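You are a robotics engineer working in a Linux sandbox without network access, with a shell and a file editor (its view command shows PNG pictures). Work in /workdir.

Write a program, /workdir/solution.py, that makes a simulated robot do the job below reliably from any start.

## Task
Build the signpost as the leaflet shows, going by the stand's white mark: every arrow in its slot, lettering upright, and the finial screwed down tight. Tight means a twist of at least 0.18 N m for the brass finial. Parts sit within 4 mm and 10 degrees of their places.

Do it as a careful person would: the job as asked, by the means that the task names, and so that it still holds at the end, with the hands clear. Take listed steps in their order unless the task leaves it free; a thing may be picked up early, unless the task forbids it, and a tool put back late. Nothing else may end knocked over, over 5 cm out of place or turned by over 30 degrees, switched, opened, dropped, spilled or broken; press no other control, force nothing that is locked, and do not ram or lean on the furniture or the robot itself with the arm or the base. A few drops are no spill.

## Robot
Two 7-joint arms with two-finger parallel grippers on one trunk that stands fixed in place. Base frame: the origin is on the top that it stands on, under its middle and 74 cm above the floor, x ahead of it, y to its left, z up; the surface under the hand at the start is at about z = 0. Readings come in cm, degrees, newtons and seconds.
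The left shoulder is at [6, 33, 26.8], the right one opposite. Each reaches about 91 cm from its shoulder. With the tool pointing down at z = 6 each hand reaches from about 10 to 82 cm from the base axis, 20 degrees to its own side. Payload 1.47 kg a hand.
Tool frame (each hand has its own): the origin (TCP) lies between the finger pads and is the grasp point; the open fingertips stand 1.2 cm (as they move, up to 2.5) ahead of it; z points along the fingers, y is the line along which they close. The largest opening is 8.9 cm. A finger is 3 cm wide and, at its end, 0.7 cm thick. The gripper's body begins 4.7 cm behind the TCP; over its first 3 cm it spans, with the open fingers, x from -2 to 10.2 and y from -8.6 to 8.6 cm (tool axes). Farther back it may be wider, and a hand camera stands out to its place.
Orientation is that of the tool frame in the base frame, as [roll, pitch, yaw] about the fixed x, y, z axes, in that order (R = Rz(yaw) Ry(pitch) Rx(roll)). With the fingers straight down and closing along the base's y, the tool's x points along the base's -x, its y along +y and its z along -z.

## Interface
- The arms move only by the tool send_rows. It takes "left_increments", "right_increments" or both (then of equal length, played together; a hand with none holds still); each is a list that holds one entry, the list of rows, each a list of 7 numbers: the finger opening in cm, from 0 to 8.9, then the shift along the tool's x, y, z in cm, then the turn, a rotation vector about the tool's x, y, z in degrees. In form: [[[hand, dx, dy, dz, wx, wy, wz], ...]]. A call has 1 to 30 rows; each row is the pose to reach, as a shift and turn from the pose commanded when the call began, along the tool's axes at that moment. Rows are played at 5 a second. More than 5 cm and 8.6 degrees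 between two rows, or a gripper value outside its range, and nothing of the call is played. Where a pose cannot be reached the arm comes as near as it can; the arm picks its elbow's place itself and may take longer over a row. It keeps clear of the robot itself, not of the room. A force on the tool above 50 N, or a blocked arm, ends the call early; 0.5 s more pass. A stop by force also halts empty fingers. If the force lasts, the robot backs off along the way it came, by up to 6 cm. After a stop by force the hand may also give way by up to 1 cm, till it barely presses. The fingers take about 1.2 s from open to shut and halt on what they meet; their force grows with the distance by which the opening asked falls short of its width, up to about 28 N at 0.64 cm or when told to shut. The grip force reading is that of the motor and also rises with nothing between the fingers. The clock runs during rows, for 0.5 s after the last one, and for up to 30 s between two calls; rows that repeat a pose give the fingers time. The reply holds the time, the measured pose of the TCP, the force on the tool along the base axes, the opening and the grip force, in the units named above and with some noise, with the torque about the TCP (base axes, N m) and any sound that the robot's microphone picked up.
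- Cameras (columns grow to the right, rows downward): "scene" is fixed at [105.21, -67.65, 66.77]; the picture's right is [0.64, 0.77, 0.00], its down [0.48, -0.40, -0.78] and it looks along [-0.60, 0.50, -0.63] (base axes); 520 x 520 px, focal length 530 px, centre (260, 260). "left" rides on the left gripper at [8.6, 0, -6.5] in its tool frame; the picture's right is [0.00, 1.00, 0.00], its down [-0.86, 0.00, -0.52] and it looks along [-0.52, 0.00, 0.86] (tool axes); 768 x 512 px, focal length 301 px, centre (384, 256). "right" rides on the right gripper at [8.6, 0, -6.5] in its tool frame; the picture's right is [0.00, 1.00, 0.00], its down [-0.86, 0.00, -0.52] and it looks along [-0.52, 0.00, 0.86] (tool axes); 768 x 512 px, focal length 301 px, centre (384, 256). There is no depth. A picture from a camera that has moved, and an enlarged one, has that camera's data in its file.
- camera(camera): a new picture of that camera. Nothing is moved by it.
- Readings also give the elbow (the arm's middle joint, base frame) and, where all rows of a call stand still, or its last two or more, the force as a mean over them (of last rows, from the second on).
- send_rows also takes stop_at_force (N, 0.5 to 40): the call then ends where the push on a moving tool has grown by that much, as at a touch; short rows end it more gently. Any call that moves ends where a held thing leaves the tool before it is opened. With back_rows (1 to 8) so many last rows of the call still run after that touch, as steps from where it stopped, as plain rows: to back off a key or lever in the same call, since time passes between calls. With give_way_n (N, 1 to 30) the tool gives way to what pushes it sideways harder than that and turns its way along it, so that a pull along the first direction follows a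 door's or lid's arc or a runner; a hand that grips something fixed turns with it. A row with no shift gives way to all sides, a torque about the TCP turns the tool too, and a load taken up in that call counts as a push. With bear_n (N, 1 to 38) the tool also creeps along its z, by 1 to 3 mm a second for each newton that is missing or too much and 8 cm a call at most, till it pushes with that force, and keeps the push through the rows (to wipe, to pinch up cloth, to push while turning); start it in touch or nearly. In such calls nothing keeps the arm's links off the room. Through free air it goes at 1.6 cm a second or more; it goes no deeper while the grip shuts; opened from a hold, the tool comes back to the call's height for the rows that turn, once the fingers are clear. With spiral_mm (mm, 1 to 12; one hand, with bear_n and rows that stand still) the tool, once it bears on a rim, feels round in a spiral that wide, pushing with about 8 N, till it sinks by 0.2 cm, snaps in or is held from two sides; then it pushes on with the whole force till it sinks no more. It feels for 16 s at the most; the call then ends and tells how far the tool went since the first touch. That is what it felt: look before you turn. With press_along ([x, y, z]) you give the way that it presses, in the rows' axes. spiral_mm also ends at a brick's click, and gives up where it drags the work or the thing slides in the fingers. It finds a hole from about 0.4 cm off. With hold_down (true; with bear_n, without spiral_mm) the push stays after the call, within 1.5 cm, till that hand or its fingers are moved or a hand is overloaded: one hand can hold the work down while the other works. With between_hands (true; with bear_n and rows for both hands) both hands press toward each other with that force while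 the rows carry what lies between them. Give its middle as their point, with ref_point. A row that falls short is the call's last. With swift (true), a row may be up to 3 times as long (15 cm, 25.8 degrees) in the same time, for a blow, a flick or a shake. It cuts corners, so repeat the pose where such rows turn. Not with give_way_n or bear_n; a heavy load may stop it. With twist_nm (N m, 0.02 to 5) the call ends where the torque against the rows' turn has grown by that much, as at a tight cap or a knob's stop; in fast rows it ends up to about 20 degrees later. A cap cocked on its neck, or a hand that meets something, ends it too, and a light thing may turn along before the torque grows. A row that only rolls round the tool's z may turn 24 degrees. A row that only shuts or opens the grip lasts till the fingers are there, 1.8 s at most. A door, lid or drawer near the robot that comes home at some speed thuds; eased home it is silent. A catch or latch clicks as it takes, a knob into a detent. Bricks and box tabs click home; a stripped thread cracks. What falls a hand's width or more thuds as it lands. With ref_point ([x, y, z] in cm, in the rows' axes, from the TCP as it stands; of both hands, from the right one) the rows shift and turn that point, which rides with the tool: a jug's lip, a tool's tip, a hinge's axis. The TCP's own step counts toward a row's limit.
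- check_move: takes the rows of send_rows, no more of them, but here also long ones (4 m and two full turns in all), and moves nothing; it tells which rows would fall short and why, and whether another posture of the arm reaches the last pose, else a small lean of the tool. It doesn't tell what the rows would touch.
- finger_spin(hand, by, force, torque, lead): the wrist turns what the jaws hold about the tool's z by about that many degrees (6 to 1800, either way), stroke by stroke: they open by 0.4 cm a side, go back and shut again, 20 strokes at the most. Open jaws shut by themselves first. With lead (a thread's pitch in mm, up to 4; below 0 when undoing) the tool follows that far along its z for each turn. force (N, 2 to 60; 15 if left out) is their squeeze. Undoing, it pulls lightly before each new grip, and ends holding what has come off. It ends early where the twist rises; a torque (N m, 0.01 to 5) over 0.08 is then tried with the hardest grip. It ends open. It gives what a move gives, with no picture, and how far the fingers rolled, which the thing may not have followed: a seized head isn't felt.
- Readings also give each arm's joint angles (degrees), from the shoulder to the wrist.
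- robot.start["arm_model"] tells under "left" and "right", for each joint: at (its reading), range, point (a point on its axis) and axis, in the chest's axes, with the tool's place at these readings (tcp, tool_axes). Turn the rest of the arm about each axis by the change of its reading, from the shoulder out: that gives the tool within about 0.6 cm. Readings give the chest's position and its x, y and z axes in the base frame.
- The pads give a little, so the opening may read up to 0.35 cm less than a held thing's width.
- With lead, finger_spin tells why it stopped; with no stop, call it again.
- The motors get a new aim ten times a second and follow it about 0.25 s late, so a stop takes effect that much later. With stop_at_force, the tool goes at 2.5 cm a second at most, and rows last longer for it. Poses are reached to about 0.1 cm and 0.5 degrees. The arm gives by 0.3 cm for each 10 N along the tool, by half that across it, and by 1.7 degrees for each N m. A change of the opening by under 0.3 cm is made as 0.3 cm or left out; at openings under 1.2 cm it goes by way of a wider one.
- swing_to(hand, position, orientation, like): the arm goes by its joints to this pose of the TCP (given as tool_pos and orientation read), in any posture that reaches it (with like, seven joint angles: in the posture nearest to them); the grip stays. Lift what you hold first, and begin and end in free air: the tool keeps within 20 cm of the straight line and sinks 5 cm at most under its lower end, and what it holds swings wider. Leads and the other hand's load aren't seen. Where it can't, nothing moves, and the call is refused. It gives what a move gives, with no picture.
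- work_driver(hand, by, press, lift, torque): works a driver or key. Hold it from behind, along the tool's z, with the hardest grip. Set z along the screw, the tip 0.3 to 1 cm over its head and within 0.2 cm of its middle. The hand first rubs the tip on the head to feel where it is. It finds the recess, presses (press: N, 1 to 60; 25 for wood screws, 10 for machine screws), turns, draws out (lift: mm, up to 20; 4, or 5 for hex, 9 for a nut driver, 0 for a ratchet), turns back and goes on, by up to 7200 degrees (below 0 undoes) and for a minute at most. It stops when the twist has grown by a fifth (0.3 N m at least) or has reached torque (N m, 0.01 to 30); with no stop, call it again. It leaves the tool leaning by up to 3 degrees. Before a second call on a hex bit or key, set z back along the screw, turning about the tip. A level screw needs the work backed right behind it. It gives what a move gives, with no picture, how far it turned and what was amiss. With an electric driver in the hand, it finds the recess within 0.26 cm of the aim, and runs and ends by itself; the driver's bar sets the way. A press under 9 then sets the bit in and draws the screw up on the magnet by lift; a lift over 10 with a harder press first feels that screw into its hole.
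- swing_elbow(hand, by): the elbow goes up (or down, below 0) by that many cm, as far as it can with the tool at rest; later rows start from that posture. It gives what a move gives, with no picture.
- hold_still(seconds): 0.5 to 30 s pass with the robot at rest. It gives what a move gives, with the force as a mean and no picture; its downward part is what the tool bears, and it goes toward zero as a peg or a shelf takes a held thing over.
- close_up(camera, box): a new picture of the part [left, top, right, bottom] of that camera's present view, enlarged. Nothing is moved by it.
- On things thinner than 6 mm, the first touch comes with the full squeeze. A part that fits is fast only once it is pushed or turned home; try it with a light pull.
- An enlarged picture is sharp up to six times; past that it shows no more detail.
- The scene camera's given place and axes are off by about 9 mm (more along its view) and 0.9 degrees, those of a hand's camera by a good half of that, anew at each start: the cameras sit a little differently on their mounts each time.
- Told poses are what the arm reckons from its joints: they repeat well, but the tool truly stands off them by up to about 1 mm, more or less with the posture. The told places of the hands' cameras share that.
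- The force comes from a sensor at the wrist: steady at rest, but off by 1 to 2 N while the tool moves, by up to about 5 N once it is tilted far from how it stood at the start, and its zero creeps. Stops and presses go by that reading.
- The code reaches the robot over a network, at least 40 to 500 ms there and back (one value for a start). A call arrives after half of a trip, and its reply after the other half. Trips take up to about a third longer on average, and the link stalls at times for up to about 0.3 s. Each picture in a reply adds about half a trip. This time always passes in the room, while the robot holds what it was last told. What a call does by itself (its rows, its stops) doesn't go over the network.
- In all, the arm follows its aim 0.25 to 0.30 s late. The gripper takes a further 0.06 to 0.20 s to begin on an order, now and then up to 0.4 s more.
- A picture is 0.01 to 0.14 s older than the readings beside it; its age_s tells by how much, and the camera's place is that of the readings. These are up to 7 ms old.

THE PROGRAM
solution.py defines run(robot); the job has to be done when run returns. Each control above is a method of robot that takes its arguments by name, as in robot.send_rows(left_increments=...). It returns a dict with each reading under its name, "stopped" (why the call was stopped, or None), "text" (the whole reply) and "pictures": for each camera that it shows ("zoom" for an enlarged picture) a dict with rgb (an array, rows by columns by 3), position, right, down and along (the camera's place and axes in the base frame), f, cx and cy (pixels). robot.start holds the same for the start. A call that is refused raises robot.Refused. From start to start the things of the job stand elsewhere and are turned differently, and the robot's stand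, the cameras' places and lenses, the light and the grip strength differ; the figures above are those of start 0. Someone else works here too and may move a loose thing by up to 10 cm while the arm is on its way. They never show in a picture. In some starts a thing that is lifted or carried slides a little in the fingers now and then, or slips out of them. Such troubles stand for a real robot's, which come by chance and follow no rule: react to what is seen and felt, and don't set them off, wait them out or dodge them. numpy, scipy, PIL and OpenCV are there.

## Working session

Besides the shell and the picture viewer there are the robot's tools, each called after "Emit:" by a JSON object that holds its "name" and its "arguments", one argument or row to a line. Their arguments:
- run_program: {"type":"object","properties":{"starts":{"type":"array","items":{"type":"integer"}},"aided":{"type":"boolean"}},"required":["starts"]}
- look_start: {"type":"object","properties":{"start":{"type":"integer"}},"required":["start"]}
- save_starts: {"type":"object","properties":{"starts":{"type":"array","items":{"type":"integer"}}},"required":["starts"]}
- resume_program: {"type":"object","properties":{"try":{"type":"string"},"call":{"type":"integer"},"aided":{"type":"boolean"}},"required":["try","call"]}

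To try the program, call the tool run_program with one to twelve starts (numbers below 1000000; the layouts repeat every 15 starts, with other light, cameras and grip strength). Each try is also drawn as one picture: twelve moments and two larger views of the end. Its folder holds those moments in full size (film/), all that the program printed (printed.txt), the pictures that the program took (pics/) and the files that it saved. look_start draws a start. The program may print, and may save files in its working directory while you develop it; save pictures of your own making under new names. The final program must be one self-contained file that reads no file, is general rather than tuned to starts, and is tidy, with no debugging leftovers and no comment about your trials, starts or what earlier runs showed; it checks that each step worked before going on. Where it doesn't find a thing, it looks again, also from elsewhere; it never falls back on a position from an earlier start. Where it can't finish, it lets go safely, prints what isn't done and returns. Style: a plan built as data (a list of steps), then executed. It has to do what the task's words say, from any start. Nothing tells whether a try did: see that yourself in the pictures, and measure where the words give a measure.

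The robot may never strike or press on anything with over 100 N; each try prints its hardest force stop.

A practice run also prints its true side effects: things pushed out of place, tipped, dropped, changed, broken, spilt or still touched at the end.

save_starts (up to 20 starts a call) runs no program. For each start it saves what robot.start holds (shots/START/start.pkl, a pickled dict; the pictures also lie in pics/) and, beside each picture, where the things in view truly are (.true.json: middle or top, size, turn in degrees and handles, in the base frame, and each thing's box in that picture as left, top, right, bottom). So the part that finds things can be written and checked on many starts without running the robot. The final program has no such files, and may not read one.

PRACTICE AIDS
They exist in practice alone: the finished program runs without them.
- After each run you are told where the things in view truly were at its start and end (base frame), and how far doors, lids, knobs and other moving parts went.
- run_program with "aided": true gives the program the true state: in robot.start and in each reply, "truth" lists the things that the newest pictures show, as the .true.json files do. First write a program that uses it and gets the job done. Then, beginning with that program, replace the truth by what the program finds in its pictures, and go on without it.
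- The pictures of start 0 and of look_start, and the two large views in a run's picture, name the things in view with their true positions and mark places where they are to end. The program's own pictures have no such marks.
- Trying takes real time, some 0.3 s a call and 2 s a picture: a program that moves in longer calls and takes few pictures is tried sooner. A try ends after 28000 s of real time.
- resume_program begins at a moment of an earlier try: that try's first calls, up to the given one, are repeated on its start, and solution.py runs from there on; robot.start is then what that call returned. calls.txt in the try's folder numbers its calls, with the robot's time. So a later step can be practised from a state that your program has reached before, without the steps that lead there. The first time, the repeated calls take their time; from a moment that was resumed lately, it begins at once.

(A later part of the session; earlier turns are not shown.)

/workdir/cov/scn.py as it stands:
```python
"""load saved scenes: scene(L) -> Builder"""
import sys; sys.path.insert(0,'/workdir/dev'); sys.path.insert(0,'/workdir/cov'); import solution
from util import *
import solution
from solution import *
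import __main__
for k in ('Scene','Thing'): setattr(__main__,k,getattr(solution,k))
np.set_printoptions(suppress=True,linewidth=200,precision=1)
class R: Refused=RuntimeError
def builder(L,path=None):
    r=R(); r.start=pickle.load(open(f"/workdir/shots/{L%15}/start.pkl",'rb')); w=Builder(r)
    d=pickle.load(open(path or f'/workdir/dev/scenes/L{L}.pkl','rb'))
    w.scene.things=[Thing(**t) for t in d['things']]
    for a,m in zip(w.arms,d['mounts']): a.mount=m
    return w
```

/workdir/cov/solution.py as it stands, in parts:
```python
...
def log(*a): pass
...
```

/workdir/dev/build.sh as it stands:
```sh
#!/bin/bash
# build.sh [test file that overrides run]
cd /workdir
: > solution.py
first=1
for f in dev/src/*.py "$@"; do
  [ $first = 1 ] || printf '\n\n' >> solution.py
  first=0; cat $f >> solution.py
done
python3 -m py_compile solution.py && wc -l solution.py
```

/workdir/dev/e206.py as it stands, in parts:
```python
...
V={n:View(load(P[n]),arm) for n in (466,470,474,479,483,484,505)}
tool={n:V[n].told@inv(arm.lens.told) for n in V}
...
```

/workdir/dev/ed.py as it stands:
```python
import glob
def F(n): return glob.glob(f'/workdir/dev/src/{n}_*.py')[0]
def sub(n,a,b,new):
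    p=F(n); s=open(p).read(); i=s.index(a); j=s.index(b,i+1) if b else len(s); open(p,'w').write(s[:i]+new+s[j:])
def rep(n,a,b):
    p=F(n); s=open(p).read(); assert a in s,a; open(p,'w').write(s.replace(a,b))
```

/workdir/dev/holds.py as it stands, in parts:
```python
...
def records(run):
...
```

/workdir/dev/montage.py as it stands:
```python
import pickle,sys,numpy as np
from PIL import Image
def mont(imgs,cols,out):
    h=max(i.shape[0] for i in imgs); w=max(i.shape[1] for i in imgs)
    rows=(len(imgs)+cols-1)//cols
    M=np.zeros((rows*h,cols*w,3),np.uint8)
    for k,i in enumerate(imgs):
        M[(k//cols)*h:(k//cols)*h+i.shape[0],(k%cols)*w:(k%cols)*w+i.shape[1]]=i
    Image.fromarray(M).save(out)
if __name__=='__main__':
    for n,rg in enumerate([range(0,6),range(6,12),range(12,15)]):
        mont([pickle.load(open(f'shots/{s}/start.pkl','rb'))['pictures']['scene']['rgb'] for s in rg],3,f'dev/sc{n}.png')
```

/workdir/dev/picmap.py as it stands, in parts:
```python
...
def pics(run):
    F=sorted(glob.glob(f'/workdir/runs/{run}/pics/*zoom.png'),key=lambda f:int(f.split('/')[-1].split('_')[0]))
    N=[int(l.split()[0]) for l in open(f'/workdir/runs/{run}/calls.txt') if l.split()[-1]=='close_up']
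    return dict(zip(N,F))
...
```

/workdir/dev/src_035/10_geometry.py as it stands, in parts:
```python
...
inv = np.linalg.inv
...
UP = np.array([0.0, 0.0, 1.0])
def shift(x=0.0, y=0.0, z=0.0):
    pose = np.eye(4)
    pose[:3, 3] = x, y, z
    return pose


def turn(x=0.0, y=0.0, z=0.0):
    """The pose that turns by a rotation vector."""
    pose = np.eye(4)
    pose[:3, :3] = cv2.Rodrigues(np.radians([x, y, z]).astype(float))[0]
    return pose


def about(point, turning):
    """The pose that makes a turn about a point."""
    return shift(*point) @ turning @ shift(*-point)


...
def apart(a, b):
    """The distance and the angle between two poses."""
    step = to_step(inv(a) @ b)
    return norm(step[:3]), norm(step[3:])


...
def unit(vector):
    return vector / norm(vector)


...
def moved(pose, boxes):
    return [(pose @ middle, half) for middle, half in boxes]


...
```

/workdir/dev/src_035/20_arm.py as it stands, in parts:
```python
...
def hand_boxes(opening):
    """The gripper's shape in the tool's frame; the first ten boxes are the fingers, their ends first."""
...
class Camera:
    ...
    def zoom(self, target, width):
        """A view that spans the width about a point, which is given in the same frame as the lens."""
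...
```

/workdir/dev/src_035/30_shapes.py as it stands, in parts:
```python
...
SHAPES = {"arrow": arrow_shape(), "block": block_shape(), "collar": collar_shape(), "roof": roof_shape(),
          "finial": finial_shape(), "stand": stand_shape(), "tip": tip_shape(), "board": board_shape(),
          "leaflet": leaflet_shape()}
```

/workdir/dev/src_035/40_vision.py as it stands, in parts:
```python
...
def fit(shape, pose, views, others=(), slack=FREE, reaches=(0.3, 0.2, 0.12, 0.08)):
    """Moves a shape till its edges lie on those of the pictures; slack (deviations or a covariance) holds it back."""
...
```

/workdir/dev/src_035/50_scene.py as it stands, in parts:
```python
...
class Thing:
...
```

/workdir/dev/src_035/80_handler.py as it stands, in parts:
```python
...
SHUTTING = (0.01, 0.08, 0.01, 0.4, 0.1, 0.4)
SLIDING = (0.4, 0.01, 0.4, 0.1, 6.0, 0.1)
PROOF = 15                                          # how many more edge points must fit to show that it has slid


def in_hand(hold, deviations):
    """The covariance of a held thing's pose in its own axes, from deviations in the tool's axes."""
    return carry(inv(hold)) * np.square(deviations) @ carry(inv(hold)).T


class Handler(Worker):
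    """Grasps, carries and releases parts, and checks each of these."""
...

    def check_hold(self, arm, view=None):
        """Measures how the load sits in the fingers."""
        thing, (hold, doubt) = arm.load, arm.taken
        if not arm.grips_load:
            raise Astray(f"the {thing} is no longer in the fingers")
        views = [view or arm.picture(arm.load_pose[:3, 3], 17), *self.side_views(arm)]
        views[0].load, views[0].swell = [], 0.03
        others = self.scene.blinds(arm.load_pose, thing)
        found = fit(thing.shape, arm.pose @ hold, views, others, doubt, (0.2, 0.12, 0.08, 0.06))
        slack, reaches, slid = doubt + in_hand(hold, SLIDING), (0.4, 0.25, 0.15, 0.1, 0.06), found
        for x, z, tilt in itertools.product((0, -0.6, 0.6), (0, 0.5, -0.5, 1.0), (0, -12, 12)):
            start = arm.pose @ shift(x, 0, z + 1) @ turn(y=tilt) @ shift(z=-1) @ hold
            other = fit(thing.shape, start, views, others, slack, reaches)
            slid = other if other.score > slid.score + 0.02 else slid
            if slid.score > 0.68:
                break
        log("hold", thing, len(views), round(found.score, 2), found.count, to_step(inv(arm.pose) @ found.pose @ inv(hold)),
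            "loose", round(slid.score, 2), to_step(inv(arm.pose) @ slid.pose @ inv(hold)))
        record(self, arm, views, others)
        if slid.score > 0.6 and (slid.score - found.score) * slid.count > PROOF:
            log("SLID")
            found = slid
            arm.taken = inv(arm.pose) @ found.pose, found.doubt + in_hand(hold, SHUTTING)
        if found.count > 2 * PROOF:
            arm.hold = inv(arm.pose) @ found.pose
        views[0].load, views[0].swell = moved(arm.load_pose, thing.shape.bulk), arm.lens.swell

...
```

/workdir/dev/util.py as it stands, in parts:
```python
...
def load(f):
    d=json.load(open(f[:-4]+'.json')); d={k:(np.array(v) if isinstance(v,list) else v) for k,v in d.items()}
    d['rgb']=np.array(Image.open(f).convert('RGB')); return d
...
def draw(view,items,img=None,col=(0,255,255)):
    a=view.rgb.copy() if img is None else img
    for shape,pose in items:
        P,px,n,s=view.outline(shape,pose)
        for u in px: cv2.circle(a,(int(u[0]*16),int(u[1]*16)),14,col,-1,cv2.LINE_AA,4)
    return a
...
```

```bash
cd /workdir && cat dev/src/40_vision.py && cat dev/spy.py dev/t_build.py dev/nolog.py dev/scn.py
```

```text
# ---------------------------------------------------------------- fitting shapes to pictures

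FREE = (3.0, 3.0, 3.0, 40.0, 40.0, 40.0)    # how far a fit may stray: along x, y, z and about them


class View:
    """A picture, the pose of its camera, and the boxes that are in its way: the fingers and their load."""

    def __init__(self, picture, camera):
        self.rgb, self.camera, self.blinds, self.load = picture["rgb"], camera, [], []
        self.wobble = 0.0012    # by what angle (radians) the camera may look off its told way
        self.swell = 0.008      # by what share a thing may look larger or smaller than its shape
        self.told = shift(*picture["position"])
        axes = np.transpose([picture["right"], picture["down"], picture["along"]])
        self.told[:3, :3] = Rotation.from_matrix(axes).as_matrix()
        self.f, self.centre = picture["f"], np.array([picture["cx"], picture["cy"]]) - 0.5
        self.size = np.array(self.rgb.shape[1::-1])
        self.images, self.edges = {}, (0, None)

    @property
    def pose(self):
        return self.told if self.camera.mount is None else self.told @ self.camera.mount

    def project(self, points):
        """The pixels and the depths of points."""
        pose = self.pose
        local = (points - pose[:3, 3]) @ pose[:3, :3]
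        depth = np.maximum(local[..., 2], 0.1)
        return self.centre + self.f * local[..., :2] / depth[..., None], depth

    def inside(self, pixels, margin=4):
        return ((pixels > margin) & (pixels < self.size - 1 - margin)).all(-1)

    def footprint(self):
        """The picture's corners on the table."""
        pixels = np.array([[0, 0], [1, 0], [1, 1], [0, 1]]) * self.size
        rays = np.c_[(pixels - self.centre) / self.f, np.ones(4)] @ self.pose[:3, :3].T
        rays /= norm(rays, axis=1, keepdims=True)
        return self.pose[:3, 3] + rays * self.pose[2, 3] / np.maximum(-rays[:, 2:], 0.6)

    def sees(self, points, others=()):
        shown = self.inside(self.project(points)[0])
        for boxes, slack in ((self.blinds + self.load, -0.03), (others, 0.12)):
            shown[shown] = ~hidden(points[shown], self.pose[:3, 3], boxes, slack)
        return shown

    def image(self, blur):
        """The picture, smoothed, on a scale on which dark and light edges count alike."""
        level = int(np.clip(np.round(np.log2(blur)), 0, 3))
        if level not in self.images:
            self.images[level] = cv2.GaussianBlur(np.sqrt(self.rgb.astype(np.float32) + 6), (0, 0), 0.8 * 2 ** level)
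        return self.images[level], 2 ** level

    def outline(self, shape, pose, others=()):
        """A shape's edge points in sight, with their pixels, their normals there and the cm per pixel."""
        if not self.inside(self.project(apply(pose, shape.hull))[0], -60).any():
            return np.zeros((0, 3)), np.zeros((0, 2)), np.zeros((0, 2)), np.zeros(0)
        points, tangents = shape.outline(apply(inv(pose), self.pose[:3, 3]))
        points, tangents = apply(pose, points), tangents @ pose[:3, :3].T
        pixels, depth = self.project(points)
        ways = (self.project(points + 0.01 * tangents)[0] - pixels) * 100 * depth[:, None] / self.f
        lengths = norm(ways, axis=1)
        keep = self.sees(points, others) & (lengths > 0.2)
        normals = ways[keep][:, ::-1] * [1, -1] / lengths[keep, None]
        return points[keep], pixels[keep], normals, depth[keep] / self.f


def sample(image, pixels):
    pixels = pixels.astype(np.float32)
    return cv2.remap(image, pixels[..., 0], pixels[..., 1], cv2.INTER_LINEAR, borderMode=cv2.BORDER_REPLICATE)


def find_edges(view, shape, pose, reach, others, nudge):
    """Looks across each edge of the shape for one in the picture; the nudge shifts (cm) and swells the shape in it.

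    Returns for each point how its place across the edge changes with a step of the pose and of the nudge,
    how far off the picture's edge lies (cm), how clear that edge is (0 to 1), and the cm per pixel.
    """
    points, pixels, normals, scale = view.outline(shape, pose, others)
    if len(points) < 8:
        return np.zeros((0, 9)), np.zeros(0), np.zeros(0), np.zeros(0)
    spokes = pixels - pixels.mean(0)
    pixels = pixels + nudge[:2] / scale[:, None] + nudge[2] * spokes
    stride = np.maximum(reach / scale / 8, 0.4)
    image, blur = view.image(np.median(stride))
    taps = np.arange(-10, 11)
    across = pixels[:, None] + (stride[:, None] * taps)[..., None] * normals[:, None]
    along = (normals[:, ::-1] * [1, -1] * np.clip(0.07 / scale, 1, 5)[:, None])[:, None]
    strip = sum(sample(image, across + k * along) for k in (-1, 0, 1)) / 3
    slope = norm(strip[:, 2:] - strip[:, :-2], axis=2) / (2 * stride[:, None]) * blur
    before, middle, after = slope[:, :-2], slope[:, 1:-1], slope[:, 2:]
    clear = middle ** 2 / (middle ** 2 + 0.2 ** 2) * ((middle >= before) & (middle > after))
    best = np.argmax(clear * middle ** 0.3 * np.exp(-(taps[2:-2] / 8) ** 2), axis=1)
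    before, middle, after, clear = (values[np.arange(len(best)), best] for values in (before, middle, after, clear))
    offset = best - 8 + np.clip(0.5 * (after - before) / np.maximum(2 * middle - before - after, 1e-6), -0.5, 0.5)
    inward = -((pixels - view.centre) * normals).sum(1) / view.f
    pull = np.c_[normals, inward] @ view.pose[:3, :3].T @ pose[:3, :3]
    turning = np.radians(np.cross(apply(inv(pose), points), pull))
    return np.c_[pull, turning, normals, (spokes * normals).sum(1) * scale], offset * stride * scale, clear, scale


@dataclass
class Fit:
    pose: np.ndarray
    score: float            # the share of the shape's edges that the pictures bear out
    count: int              # how many edge points were in sight
    doubt: np.ndarray       # the pose's covariance, in its own axes


def fit(shape, pose, views, others=(), slack=FREE, reaches=(0.3, 0.2, 0.12, 0.08)):
    """Moves a shape till its edges lie on those of the pictures; slack (deviations or a covariance) holds it back."""
    expected, doubt = pose, np.diag(np.square(slack)) if np.ndim(slack) == 1 else slack
    wobbles = [[view.wobble * norm(view.pose[:3, 3] - pose[:3, 3])] * 2 + [view.swell] for view in views]
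    tie, nudges = inv(block_diag(doubt, np.diag(np.square(wobbles).ravel()))), np.zeros((len(views), 3))
    for reach in (*reaches, reaches[-1]):
        found = [find_edges(view, shape, pose, reach, others, nudge) for view, nudge in zip(views, nudges)]
        slopes, offsets, clear, scale = (np.concatenate(column) for column in zip(*found))
        if len(offsets) < 8:
            return Fit(pose, 0.0, 0, doubt)
        slopes = np.c_[slopes[:, :6], block_diag(*(columns[0][:, 6:] for columns in found))]
        spread = np.hypot(0.015, 0.6 * scale)
        trust = clear / spread ** 2 * min(1.0, 40 * len(views) / len(offsets))
        astray, step = np.r_[to_step(inv(expected) @ pose), nudges.ravel()], np.zeros(len(tie))
        for width in np.array([1.0, 0.6, 0.4, 0.3]) * reach:
            misses = offsets - slopes @ step
            weights = trust / (1 + (misses / np.maximum(width, spread)) ** 2) ** 2
            weight = slopes.T * weights @ slopes + tie
            step = np.linalg.solve(weight, slopes.T * weights @ offsets - tie @ astray)
        pose, nudges = pose @ from_step(step[:6]), nudges + step[6:].reshape(-1, 3)
    score = np.mean(clear * np.exp(-0.5 * ((offsets - slopes @ step) / (1.4 * spread)) ** 2))
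    return Fit(pose, float(score), len(offsets), inv(weight)[:6, :6])


def edge_maps(view, reach):
    """For eight directions, how strong (in %) an edge of that direction lies within reach pixels of each pixel."""
    radius = int(np.clip(np.round(reach), 1, 12))
    if view.edges[0] != radius:
        image, blur = view.image(radius / 4)
        dx, dy = (cv2.Sobel(image, cv2.CV_32F, *order, scale=blur / 8) for order in ((1, 0), (0, 1)))
        xx, xy, yy = (np.einsum("ijk,ijk->ij", *pair) for pair in ((dx, dx), (dx, dy), (dy, dy)))
        strength, double = 100 * np.hypot(2 * xy, xx - yy) / (xx + yy + 0.25 ** 2), np.arctan2(2 * xy, xx - yy)
        window = cv2.getStructuringElement(cv2.MORPH_ELLIPSE, (radius | 1, radius | 1))
        maps = (np.uint8(strength * cv2.pow(np.maximum(np.cos(double - k * np.pi / 4), 0), 3)) for k in range(8))
        maps = np.int8([cv2.GaussianBlur(cv2.dilate(layer, window), (0, 0), radius / 2) for layer in maps])
        view.edges = radius, maps - np.int8(0.6 * maps.mean(0))
    return view.edges[1]


def sweep(shape, pose, views, offsets, reach, others=(), most=70):
    """How well the shape's edges meet those of the pictures when it is shifted by each of the offsets."""
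    total, count = np.zeros(len(offsets)), np.zeros(len(offsets))
    for view in views:
        points, _, normals, _ = view.outline(shape, pose, others)
        if len(points) < 12:
            continue
        maps = edge_maps(view, reach * view.f / view.project(pose[:3, 3])[1])
        pick = np.linspace(0, len(points) - 1, min(most, len(points))).astype(int)
        ways = np.round(np.arctan2(normals[pick, 1], normals[pick, 0]) * 8 / np.pi).astype(int) % 8
        spots = view.project(points[pick] + offsets[:, None])[0]
        shown = view.inside(spots, 0)
        spots = np.where(shown[..., None], spots + 0.5, 0).astype(int)
        total += (maps[ways, spots[..., 1], spots[..., 0]] * shown).sum(1)
        count += shown.sum(1)
    return total / (count + 15)


def grid(radius, spacing):
    """Level offsets that fill a circle."""
    line = np.arange(-int(radius / spacing), int(radius / spacing) + 1) * spacing
    offsets = np.stack(np.meshgrid(line, line, [0.0]), -1).reshape(-1, 3)
    return offsets[norm(offsets, axis=1) <= radius]


def align(shape, pose, views, radius, others=(), **options):
    """A fit from a pose that may be off by the radius."""
    offsets = grid(radius, max(0.1, radius / 12))
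    best = offsets[np.argmax(sweep(shape, pose, views, offsets, max(0.12, radius / 12), others))]
    return fit(shape, shift(*best) @ pose, views, others, **options)
import pickle
np.set_printoptions(suppress=True,linewidth=200,precision=2)
LOG=open('log.txt','w')
def log(*a): print(*a,file=LOG,flush=True)
class Spy:
    def __init__(s,robot): s.r=robot; s.start=robot.start; s.Refused=robot.Refused; s.n=0; s.truth=[]
    def init(s,robot,start): s.__init__(robot); s.start=start; return s
    def __getattr__(s,name):
        def call(**k):
            s.n+=1; h=k.get('hand') or k.get('camera') or ('left' if 'left_increments' in k else 'right')
            d={a:(np.round(b,1).tolist() if isinstance(b,(list,float)) else b) for a,b in k.items() if 'increments' not in a and a not in('hand','camera','box')}
            if name=='send_rows': R=k[h+'_increments'][0]; d['rows']=len(R); d['last']=np.round(R[-1],2).tolist()
            try: r=getattr(s.r,name)(**k)
            except s.Refused as e: log(s.n,name,h,d,'REFUSED',e); raise
            if 'truth' in r and r.get('pictures'): s.truth.append(r['truth'])
            if name=='check_move': log(s.n,'check',h,r['text'].replace('\n',' | ')[:600] if 'hand would fall short' in r['text'] else 'ok')
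            elif name=='close_up': log(s.n,'pic',h,r.get(h+'_tool_pos'),r.get(h+'_orientation'))
            else: log(s.n,name,h,d,'->',r.get(h+'_tool_pos'),r.get(h+'_orientation'),'F',r.get(h+'_ft_force'),'T',r.get(h+'_wrist_torque'),'o',r.get(h+'_opening'),r.get(h+'_grasp_force'),r['stopped'] or '',*[l for l in r['text'].split('\n') if l and not l.split(':')[0] in r])
            return r
        return call
def record(w,arm,views,others):
    r=arm.robot; T=[t for tr in r.truth[-len(views):] for t in (tr['things'] if isinstance(tr,dict) else tr)]
    T=[t for t in T if norm(np.array(t['centre'])-arm.load_pose[:3,3])<2]
    if T: log('   truth-load',np.array(T[0]['centre'])-arm.load_pose[:3,3],T[0]['tilt'])
    with open('holds.pkl','ab') as f: pickle.dump(dict(n=r.n,kind=arm.load.kind,pose=arm.pose,taken=arm.taken,others=others,truth=T[:1],views=[dict(pose=v.pose,f=v.f,centre=v.centre,blinds=v.blinds,wobble=v.wobble) for v in views]),f)
import traceback,os
def dump(w,name,robot):
    pickle.dump(dict(things=[vars(t) for t in w.scene.things],mounts=[a.mount for a in w.arms],fixed=w.fixed.mount,n=robot.n,grips=[a.grip for a in w.arms]),open(name+'.pkl','wb'))
    log('#### saved',name,'after call',robot.n)
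def restore(w,path):
    d=pickle.load(open(path,'rb')); w.scene.things=[Thing(**t) for t in d['things']]; w.right.robot.n=d['n']
    w.fixed.mount=d.get('fixed')
    for a,m in zip(w.arms,d['mounts']): a.mount=m
    for a,m in zip(w.arms,d.get('grips',())): a.grip=m
def run(robot):
    robot=Spy(robot); first=0; res=open('/workdir/dev/resume.txt').read().split(); trouble=None
    if 'arm_model' not in robot.start or robot.start['clock']>1:
        R=dict(pickle.load(open(f"/workdir/shots/{int(res[0].split('start')[1])%15}/start.pkl",'rb'))); w=Builder(Spy.__new__(Spy).init(robot,R)); w.right.readings.update({k:v for k,v in robot.start.items() if k not in('pictures','arm_model')})
        for a in w.arms: a.aim=a.pose=a.told_pose(); a.robot=robot
        first=int(res[1]); restore(w,f'/workdir/runs/{res[0]}/s{first}.pkl')
    else: w=Builder(robot); trouble=Astray('start')
    sv=w.survey
    def survey(): sv(); dump(w,f'v{robot.n}',robot); log('SURVEY lacks',{k:w.scene.lacking(k) for k in COUNTS if w.scene.lacking(k)},'mirages',[(m.kind,m.at) for m in w.scene.mirages])
    w.survey=survey
    try:
        for k,step in list(enumerate(make_plan()))[first:]:
            if not w.achieve(step,trouble): print('NOT DONE',step); break
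            dump(w,f's{k+1}',robot); trouble=None
        w.finish()
    except Exception: log(traceback.format_exc()); print(traceback.format_exc()[-400:])
def log(*a): pass
def record(*a): pass
"""load saved scenes: scene(L) -> Builder"""
import sys; sys.path.insert(0,'/workdir/dev'); sys.path.insert(0,'/workdir')
from util import *
import solution
from solution import *
import __main__
for k in ('Scene','Thing'): setattr(__main__,k,getattr(solution,k))
np.set_printoptions(suppress=True,linewidth=200,precision=1)
class R: Refused=RuntimeError
def builder(L,path=None):
    r=R(); r.start=pickle.load(open(f"/workdir/shots/{L%15}/start.pkl",'rb')); w=Builder(r)
    d=pickle.load(open(path or f'/workdir/dev/scenes/L{L}.pkl','rb'))
    w.scene.things=[Thing(**t) for t in d['things']]
    for a,m in zip(w.arms,d['mounts']): a.mount=m
    return w
```

```bash
cd /workdir && cat dev/src/50_scene.py && sed -n 1,139p dev/src/10_geometry.py
```

```text
# ---------------------------------------------------------------- what is on the table

COUNTS = {"board": 2, "block": 4, "arrow": 9, "roof": 1, "collar": 1, "finial": 1}
# The rounds of a search: which kinds, how many of their ways to lie, whether tipped too, and the score asked.
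SEARCHES = [(["board"], 1, False, 0.45), (PARTS[:4], 1, False, 0.68), (PARTS, 3, False, 0.68),
            (PARTS, 3, True, 0.6), (PARTS, 3, True, 0.42)]


@dataclass(eq=False)
class Thing:
    kind: str
    pose: np.ndarray
    sure: bool = True           # whether its pose is beyond doubt, an arrow's top and bottom included
    colour: str = ""
    seat: np.ndarray = None     # its pose in the stand's frame, once it is on the stand

    def __str__(self):
        return f"{self.colour} {self.kind}".strip()

    @property
    def shape(self):
        return SHAPES[self.kind]

    @property
    def at(self):
        return self.pose[:3, 3]

    @property
    def low(self):
        return lowest(self.kind, self.pose)

    @property
    def bulk(self):
        return moved(self.pose, self.shape.bulk)


class Scene:
    """The things as they were last seen."""

    def __init__(self):
        self.things = []
        self.mirages = []       # what looked like a part, but was none when seen closely

    def all(self, *kinds):
        return [thing for thing in self.things if thing.kind in kinds]

    def loose(self, *kinds):
        return [thing for thing in self.all(*kinds) if thing.seat is None]

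    @property
    def stand(self):
        return next(iter(self.all("stand")), None)

    def put_stand(self, pose):
        self.stand.pose = pose
        for thing in self.things:
            if thing.seat is not None:
                thing.pose = pose @ thing.seat

    def bulk(self, *but):
        """The room that is taken, as boxes."""
        return TRUNK + [part for thing in self.things if thing not in but for part in thing.bulk]

    def tall(self, *but):
        """The boxes that an arm's links might meet."""
        return [part for part in self.bulk(*but) if corners([part])[:, 2].max() > 6.5]

    def blinds(self, pose, *but):
        """The boxes that may hide a thing at that pose."""
        near = [thing for thing in self.things if thing not in but and
                (thing.kind in ("stand", "board", "leaflet") or norm(thing.at - pose[:3, 3]) < 14 + thing.at[2])]
        return TRUNK[:2] + [part for thing in near for part in thing.bulk]

    def lacking(self, kind):
        return COUNTS[kind] - len(self.all(kind))

    def fits_in(self, kind, pose):
        """Whether a thing could be there, with all the others where they are."""
        if any(mirage.kind == kind and norm(mirage.at - pose[:3, 3]) < 1.5 for mirage in self.mirages):
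            return False
        inner = apply(pose, 0.7 * SHAPES[kind].hull)
        inner = np.r_[inner, (inner + pose[:3, 3]) / 2, [pose[:3, 3]]]
        return inner[:, 2].min() > -0.1 and distances(inner, self.bulk()).min() > -0.1

    def confirm(self, thing, views, radius=0.5):
        """Fits a thing that was seen before; returns the fit."""
        others = self.blinds(thing.pose, thing)
        if thing.kind not in PARTS:
            return align(thing.shape, thing.pose, views, radius, others, slack=(0.3, 0.3, 0.05, 0.05, 0.05, 0.5),
                         reaches=(0.4, 0.3, 0.2, 0.12))
        found = align(thing.shape, thing.pose, views, radius, others, slack=(0.3, 0.3, 0.3, 3, 3, 3))
        return found if thing.seat is not None else laid_flat(thing.kind, found, views, others)

    def follow_stand(self, views):
        """Fits the stand, which the work may have nudged, and takes the new pose if it is clear; returns the fit."""
        found = self.confirm(self.stand, views, 0.8)
        if found.count > 80 and found.score > 0.65:
            log("stand", round(found.score, 2), found.count, to_step(inv(self.stand.pose) @ found.pose))
            self.put_stand(found.pose)
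        return found

    def tint(self, pose, half, views, *but):
        """The logarithms of the colour of a box's upper face over those of the boards."""
        wood = [paint(*board.bulk[0], views, self.bulk(board)) for board in self.all("board")]
        return paint(pose, half, views, self.blinds(pose, *but)) - np.mean(wood or 0, axis=0)

    def looks_right(self, kind, pose, views):
        """Whether a thing has the colour of its kind, where that is telling: the finial is of brass."""
        if kind != "finial":
            return True
        red, _, blue = self.tint(shift(*apply(pose, BALL_AT * UP)), (0.9, 0.9, 1.0), views)
        log("tint", pose[:3, 3], round(red - blue, 2))
        return red - blue > -0.15

    def discover(self, views):
        """Searches the views for the things that are lacking, the plainly lying ones first."""
        for kinds, ways, tipped, enough in SEARCHES:
            kinds, boards = [kind for kind in kinds if self.lacking(kind)], self.all("board")
            if not kinds:
                continue
            space = EdgeSpace(views, 0.3, [board.pose for board in boards], self.bulk(*boards))
            candidates = [(kind, refine(kind, pose, views, self.blinds(pose)))
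                          for kind in kinds for lying in LYING[kind][:ways]
                          for pose in space.peaks(kind, lying, tipped, self.lacking(kind) + len(self.mirages) + 2)]
            for kind, found in sorted(candidates, key=lambda candidate: -candidate[1].score):
                if (found.score > enough and self.lacking(kind) and self.fits_in(kind, found.pose)
                        and self.looks_right(kind, found.pose, views)):
                    plain = kind != "arrow" and found.score > 0.72 and slant(found.pose) < 1
                    self.things.append(Thing(kind, found.pose, sure=plain or kind == "board"))

    def name_arrows(self, views):
        """Gives the arrows that have no colour yet those that are left over."""
        arrows = [arrow for arrow in self.all("arrow") if not arrow.colour]
        colours = [colour for colour in ARROWS if all(arrow.colour != colour for arrow in self.all("arrow"))]
        paints = [self.tint(arrow.pose, (4.7, 0.6, 1.3), views, arrow) for arrow in arrows]
        gaps = np.array([[norm(seen - ARROWS[colour][1]) for colour in colours] for seen in paints])
        for row, column in zip(*linear_sum_assignment(gaps)) if arrows else ():
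            arrows[row].colour = colours[column]

    def settle(self, thing, views):
        """Makes sure of a part from close views; an arrow's word tells its top from its bottom."""
        others = self.blinds(thing.pose, thing)
        found = refine(thing.kind, thing.pose, views, others)
        if found.score < 0.58:
            return
        thing.pose, thing.sure = found.pose, True
        if thing.kind == "arrow":
            margin = uprightness(ARROWS[thing.colour][0], thing.pose, views, others)
            thing.pose, thing.sure = thing.pose @ turn(x=180 * (margin < 0)), abs(margin) > 0.3
# ---------------------------------------------------------------- geometry
# A pose is a 4 x 4 matrix.  Lengths are in cm, angles in degrees.

inv = np.linalg.inv
norm = np.linalg.norm
UP = np.array([0.0, 0.0, 1.0])


def shift(x=0.0, y=0.0, z=0.0):
    pose = np.eye(4)
    pose[:3, 3] = x, y, z
    return pose


def turn(x=0.0, y=0.0, z=0.0):
    """The pose that turns by a rotation vector."""
    pose = np.eye(4)
    pose[:3, :3] = cv2.Rodrigues(np.radians([x, y, z]).astype(float))[0]
    return pose


def about(point, turning):
    """The pose that makes a turn about a point."""
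    return shift(*point) @ turning @ shift(*-point)


def from_step(step):
    return shift(*step[:3]) @ turn(*step[3:])


def to_step(pose):
    return np.r_[pose[:3, 3], Rotation.from_matrix(pose[:3, :3]).as_rotvec(degrees=True)]


def apply(pose, points):
    return np.asarray(points) @ pose[:3, :3].T + pose[:3, 3]


def apart(a, b):
    """The distance and the angle between two poses."""
    step = to_step(inv(a) @ b)
    return norm(step[:3]), norm(step[3:])


def carry(pose):
    """The matrix that takes a small step from a pose's own axes to those that the pose is given in."""
    return np.transpose([to_step(pose @ from_step(1e-3 * axis) @ inv(pose)) for axis in np.eye(6)]) * 1e3


def unit(vector):
    return vector / norm(vector)


def level(angle):
    """The level direction with that heading."""
    return np.array([np.cos(np.radians(angle)), np.sin(np.radians(angle)), 0.0])


def heading(vector):
    return np.degrees(np.arctan2(vector[1], vector[0]))


def slant(pose):
    """How far a pose's z leans from the vertical."""
    return np.degrees(np.arccos(np.clip(pose[2, 2], -1, 1)))


def downward(yaw, lean=0.0):
    """The tool pointing down, its camera toward yaw, its body leaning to the camera's side."""
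    return turn(z=yaw) @ turn(y=lean) @ turn(x=180)


def away(mask):
    """How many cells each cell of a map lies from the nearest one of the mask."""
    return cv2.distanceTransform(np.uint8(~mask), cv2.DIST_L2, 5)


def box(xs, ys, zs):
    """A box as (pose of its middle, half sizes)."""
    span = np.array([xs, ys, zs], float)
    return shift(*span.mean(1)), np.abs(span[:, 1] - span[:, 0]) / 2


def moved(pose, boxes):
    return [(pose @ middle, half) for middle, half in boxes]


def corners(boxes):
    signs = np.array(list(itertools.product((-1, 1), repeat=3)))
    return np.concatenate([apply(middle, signs * half) for middle, half in boxes])


def skin(boxes, spacing):
    """Points spread over the faces of boxes."""
    points = []
    for middle, half in boxes:
        axes = [np.linspace(-1, 1, int(2 * h / spacing) + 2) for h in half]
        grid = np.stack(np.meshgrid(*axes), -1).reshape(-1, 3)
        points.append(apply(middle, grid[np.abs(grid).max(1) == 1] * half))
    return np.concatenate(points)


def distances(points, boxes):
    """How far each point lies outside the nearest box (below 0: inside it)."""
    least = np.full(len(points), 99.0)
    for middle, half in boxes:
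        over = np.abs((points - middle[:3, 3]) @ middle[:3, :3]) - half
        outside = np.sqrt((np.maximum(over, 0) ** 2).sum(1))
        least = np.minimum(least, outside + np.minimum(over.max(1), 0))
    return least


def crossing(points, rays, middle, half):
    """At which multiples of their rays lines from the points enter and leave a box."""
    start, rays = (points - middle[:3, 3]) @ middle[:3, :3], rays @ middle[:3, :3] + 1e-9
    near, far = (-half - start) / rays, (half - start) / rays
    enter, leave = np.minimum(near, far), np.maximum(near, far)
    return (np.maximum(np.maximum(enter[..., 0], enter[..., 1]), enter[..., 2]),
            np.minimum(np.minimum(leave[..., 0], leave[..., 1]), leave[..., 2]))


def hidden(points, eye, boxes, slack=0.06):
    """Which points a box hides from the eye."""
    result = np.zeros(len(points), bool)
    if not len(points) or not boxes:
        return result
    centre = points.mean(0)
    sight, middles = eye - centre, np.array([middle[:3, 3] for middle, _ in boxes]) - centre
    aside = norm(middles - np.clip(middles @ sight / (sight @ sight), 0, 1)[:, None] * sight, axis=1)
    near = aside < norm(points - centre, axis=1).max() + norm([half for _, half in boxes], axis=1)
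    for middle, half in itertools.compress(boxes, near):
        enter, leave = crossing(points, eye - points, middle, half - slack)
        result |= (enter < leave) & (leave > 0) & (enter < 1)
    return result


def upright(pose):
    """The turn that is nearest to a pose's and has its z along the vertical, up or down."""
    return turn(z=heading(pose[:3, 0])) @ turn(x=180 * (pose[2, 2] < 0))
```

```bash
cd /workdir && grep -l holds.pkl dev/*.py; ls runs/*/holds.pkl | wc -l; ls runs/*/holds.pkl | tail -20; cat dev/picmap.py; cat dev/util.py; for f in $(grep -l holds.pkl dev/*.py | grep -v spy); do echo "--- $f"; cat $f; done; df -h . | tail -1
```

```text
dev/holds.py
dev/spy.py
38
runs/030_start44/holds.pkl
runs/031_start46/holds.pkl
runs/031_start51/holds.pkl
runs/031_start52/holds.pkl
runs/031_start53/holds.pkl
runs/031_start54/holds.pkl
runs/031_start59/holds.pkl
runs/034_start112/holds.pkl
runs/034_start114/holds.pkl
runs/034_start116/holds.pkl
runs/034_start118/holds.pkl
runs/034_start122/holds.pkl
runs/034_start140/holds.pkl
runs/035_start116/holds.pkl
runs/035_start128/holds.pkl
runs/035_start142/holds.pkl
runs/035_start144/holds.pkl
runs/035_start154/holds.pkl
runs/035_start160/holds.pkl
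runs/036_start160/holds.pkl
"""pics(run) -> {call number: file}"""
import glob
def pics(run):
    F=sorted(glob.glob(f'/workdir/runs/{run}/pics/*zoom.png'),key=lambda f:int(f.split('/')[-1].split('_')[0]))
    N=[int(l.split()[0]) for l in open(f'/workdir/runs/{run}/calls.txt') if l.split()[-1]=='close_up']
    return dict(zip(N,F))
if __name__=='__main__':
    import sys; P=pics(sys.argv[1]); print(' '.join(P[int(n)] for n in sys.argv[2:]))
import json,numpy as np,cv2,glob
from PIL import Image
def load(f):
    d=json.load(open(f[:-4]+'.json')); d={k:(np.array(v) if isinstance(v,list) else v) for k,v in d.items()}
    d['rgb']=np.array(Image.open(f).convert('RGB')); return d
def proj(p,X):
    X=np.array(X,float)-p['position']; z=X@p['along']
    return np.stack([p['cx']+p['f']*(X@p['right'])/z,p['cy']+p['f']*(X@p['down'])/z],-1)
import sys,pickle,os
sys.path.insert(0,'/workdir')
from montage import mont
def draw(view,items,img=None,col=(0,255,255)):
    a=view.rgb.copy() if img is None else img
    for shape,pose in items:
        P,px,n,s=view.outline(shape,pose)
        for u in px: cv2.circle(a,(int(u[0]*16),int(u[1]*16)),14,col,-1,cv2.LINE_AA,4)
    return a
class FakeArm:
    mount=None
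def truth(run):
    th={}
    for T in pickle.load(open(run+'/truth.pkl','rb')):
        for t in T: th[(t['name'],round(t['centre'][0]),round(t['centre'][1]))]=t
    return list(th.values())
RUNS=[f'runs/008_start{s}' for s in range(8)]+[f'runs/010_start{s}' for s in range(23,30)]
def survey_files(run):
    F=sorted(glob.glob(run+'/pics/*zoom.png')); return F[:4],F[-5:],(F[4] if len(F)>9 else None)
RUNS.append('runs/012_start32')
def survey_files(run):
    F=sorted(glob.glob(run+'/pics/*zoom.png'))
    if len(F)>=12: return F[:3]+F[4:7],F[7:12],F[3]
    return F[:4],F[-5:],(F[4] if len(F)>9 else None)

def close_files(run): return sorted(glob.glob(run+'/pics/*zoom.png'))[12:]

def survey_files(run):
    F=sorted(glob.glob(run+'/pics/*zoom.png')); n=6 if int(run.split('/')[-1][:3])>13 else 5
    return F[:3]+F[4:7],F[7:7+n],F[3]
def close_files(run): return sorted(glob.glob(run+'/pics/*zoom.png'))[13:]
--- dev/holds.py
"""recorded holds: for rec in records(run): rec['views'] are Views"""
import sys; sys.path.insert(0,'/workdir/dev'); sys.path.insert(0,'/workdir')
from util import *
from picmap import pics
import solution
from solution import *
np.set_printoptions(suppress=True,linewidth=200,precision=2)
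def records(run):
    P=pics(run); f=open(f'/workdir/runs/{run}/holds.pkl','rb')
    while True:
        try: d=pickle.load(f)
        except EOFError: return
        ns=sorted(n for n in P if n<=d['n'])[-len(d['views']):]; V=[]
        for n,m in zip(ns,d['views']):
            v=View(load(P[n]),FakeArm); v.told=m['pose']; v.blinds=m['blinds']; v.wobble=m['wobble']; v.file=P[n]
            assert abs(v.f-m['f'])<1,(run,n)
            V.append(v)
        V[0].swell=0.03; d['views']=V; d['run']=run
        yield d
def terr(pose,d):
    if not d['truth']: return None
    t=d['truth'][0]; tl=slant(pose); tl=min(tl,180-tl)
    return norm(np.array(t['centre'])-pose[:3,3]), abs(min(t['tilt'],180-t['tilt'])-tl)
/dev/vda        252G  8.5G   73G  11% /
```

```bash
cd /workdir && cp -r dev/src dev/src_037 && cd dev && cat > p1.py <<'EOF'
from ed import *
rep('80','''PROOF = 15                                          # how many more edge points must fit to show that it has slid
''','''PROOF = 15                                          # how many more edge points must fit to show that it has slid
FAR_SLIDES = (2, 3, 4, 5, 6)                        # how far down it is looked for when it isn't near its hold
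''')
rep('80','''    def check_hold(self, arm, view=None):
''','''    def slid_far(self, arm, views, others, slack):
        """The best fit of the load where it would be after a long slide down between the fingers."""
        shape, pose, across = arm.load.shape, arm.pose @ arm.taken[0], arm.pose[:3, 1]
        starts = [shift(*-length * unit(UP - across[2] * across)) @ about(arm.pose[:3, 3], turn(*tilt * across)) @ pose
                  for length in FAR_SLIDES for tilt in (0, -15, 15)]
        fits = [fit(shape, start, views, others, slack, LOOSE_REACHES) for start in starts]
        return max(fits, key=lambda found: found.score * (found.count > 2 * PROOF))

    def check_hold(self, arm, view=None):
''')
rep('80','''        slack, reaches, slid = doubt + in_hand(hold, SLIDING), (0.4, 0.25, 0.15, 0.1, 0.06), found
''','''        slack, slid = doubt + in_hand(hold, SLIDING), found
''')
rep('80','other = fit(thing.shape, start, views, others, slack, reaches)','other = fit(thing.shape, start, views, others, slack, LOOSE_REACHES)')
rep('80','''FAR_SLIDES = (2''','''LOOSE_REACHES = (0.4, 0.25, 0.15, 0.1, 0.06)        # how far off its edges are looked for in that case
FAR_SLIDES = (2''')
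EOF
python3 p1.py && cd .. && dev/build.sh dev/nolog.py && cd dev && cat > e_far.py <<'EOF'
from holds import *
import types,time
def test(kind,pose,taken,views,others):
    hold,doubt=taken; shape=SHAPES[kind]
    found=fit(shape,pose@hold,views,others,doubt,(0.2,0.12,0.08,0.06)); slack,slid=doubt+in_hand(hold,SLIDING),found
    for x,z,tilt in itertools.product((0,-.6,.6),(0,.5,-.5,1.),(0,-12,12)):
        o=fit(shape,pose@shift(x,0,z+1)@turn(y=tilt)@shift(z=-1)@hold,views,others,slack,LOOSE_REACHES)
        slid=o if o.score>slid.score+.02 else slid
        if slid.score>.68: return slid,None
    arm=types.SimpleNamespace(load=Thing(kind,None),pose=pose,taken=taken)
    return slid,Handler.slid_far(None,arm,views,others,slack)
if __name__=='__main__':
  tot=0
  for run in sys.argv[1:]:
    run=run.split('/')[-1]
    try:
      for d in records(run):
        tot+=1
        s,f=test(d['kind'],d['pose'],d['taken'],d['views'],d['others'])
        if f: print(run,d['n'],d['kind'],len(d['views']),'near',round(s.score,2),s.count,'far',round(f.score,2),f.count,np.round(apart(f.pose,d['pose']@d['taken'][0]),1),flush=True)
    except AssertionError as e: print('skip',e)
  print('total',tot)
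EOF
(time python3 e_far.py ../runs/034_start* > /tmp/f1.txt) 2>&1 | grep real & (time python3 e_far.py ../runs/035_start* ../runs/031_start4* > /tmp/f2.txt) 2>&1 | grep real; wait; cat /tmp/f1.txt /tmp/f2.txt
```

```text
2451 solution.py
real	0m15.763s
real	0m22.689s
034_start112 470 arrow 1 near 0.56 105 far 0.41 110 [1.8 2.4]
034_start112 476 arrow 1 near 0.62 100 far 0.55 57 [ 2.3 13.9]
skip ('034_start112', 707)
skip ('034_start114', 88)
034_start118 356 arrow 2 near 0.63 124 far 0.51 115 [1.1 0.3]
skip ('034_start118', 603)
skip ('034_start122', 502)
skip ('034_start140', 196)
total 279
035_start116 351 arrow 1 near 0.6 30 far 0.44 41 [ 1.3 14.2]
035_start116 490 arrow 1 near 0.66 110 far 0.41 127 [ 0.9 13.9]
035_start116 495 arrow 1 near 0.61 110 far 0.45 96 [ 3.6 10.1]
skip ('035_start116', 688)
skip ('035_start128', 637)
035_start142 387 arrow 1 near 0.59 93 far 0.47 112 [2.  1.3]
035_start142 392 arrow 1 near 0.63 97 far 0.46 87 [ 1.4 14.3]
skip ('035_start144', 82)
skip ('035_start154', 159)
total 409
```

```bash
cd /workdir/dev && python3 - <<'EOF'
s=open('holds.py').read()
s=s.replace("from picmap import pics\n","""def pics(run):
    F=sorted(glob.glob(f'/workdir/runs/{run}/pics/*zoom.png'),key=lambda f:int(f.split('/')[-1].split('_')[0]))
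    N=[int(l.split()[0]) for l in open(f'/workdir/runs/{run}/log.txt') if l.split()[1:2]==['pic']]
    return dict(zip(N,F))
""")
open('holds.py','w').write(s)
EOF
(time python3 e_far.py ../runs/034_start* ../runs/031_start5* > /tmp/f1.txt) 2>&1 | grep real & (time python3 e_far.py ../runs/035_start* ../runs/031_start4* ../runs/030* > /tmp/f2.txt) 2>&1 | grep real; wait; cat /tmp/f1.txt /tmp/f2.txt | awk '$9>0.55 || /total|skip/'; cat /tmp/f1.txt /tmp/f2.txt | wc -l
cat > e206b.py <<'EOF'
exec(open('e206.py').read().split("ims=")[0])
import e_far
for n in (479,483,484,505):
    v=V[n]
    if n==484: continue
    v.blinds=moved(tool[n],hand_boxes(1.2)[:10]); v.swell=.03
    h=shift(y=.12)@hold; doubt=in_hand(h,SHUTTING)+np.diag([.05,.05,.05,.5,.5,.5])**2
    s,f=e_far.test('arrow',tool[n],(h,doubt),[v],())
    print(n,s.score,s.count,f and (f.score,f.count,f.pose[:3,3]-(tool[n]@h)[:3,3],apart(f.pose,tool[n]@h)))
EOF
python3 e206b.py | tail -4
```

```text
real	0m48.634s
real	0m51.624s
total 1014
035_start154 628 finial 1 near 0.67 53 far 0.57 64 [ 2.2 18.8]
total 1091
26
 [ 0.    0.    0.    1.  ]]
479 0.5555743431579205 46 (0.8699677819955182, 36, array([ 0.13,  0.15, -6.57]), (np.float64(6.569090595768267), np.float64(3.4670364761727948)))
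483 0.4740139207302364 57 (0.41581764421769835, 65, array([-0.45,  0.63, -2.96]), (np.float64(3.0585249779581742), np.float64(20.88330833459416)))
505 0.47422050889310297 54 (0.3779965443189519, 92, array([ 0.39, -0.35, -3.39]), (np.float64(3.4288621039836116), np.float64(31.833107876082213)))
```

```bash
cd /workdir/dev && cat >> e206b.py <<'EOF'
v=V[479]; s,f=e_far.test('arrow',tool[479],(h,doubt),[v],()); h2=inv(tool[479])@f.pose
print(h2)
ims=[draw(V[n],[(SHAPES['arrow'],tool[n]@h2)]) for n in (479,483,505)]+[V[479].rgb]
Image.fromarray(np.vstack([np.hstack(ims[:2]),np.hstack(ims[2:])])).save('a.png')
EOF
python3 e206b.py | tail -4
```

```text
[[-0.65 -0.    0.76  2.  ]
 [-0.01  1.   -0.   -0.15]
 [-0.76 -0.01 -0.65  6.17]
 [ 0.    0.    0.    1.  ]]
```

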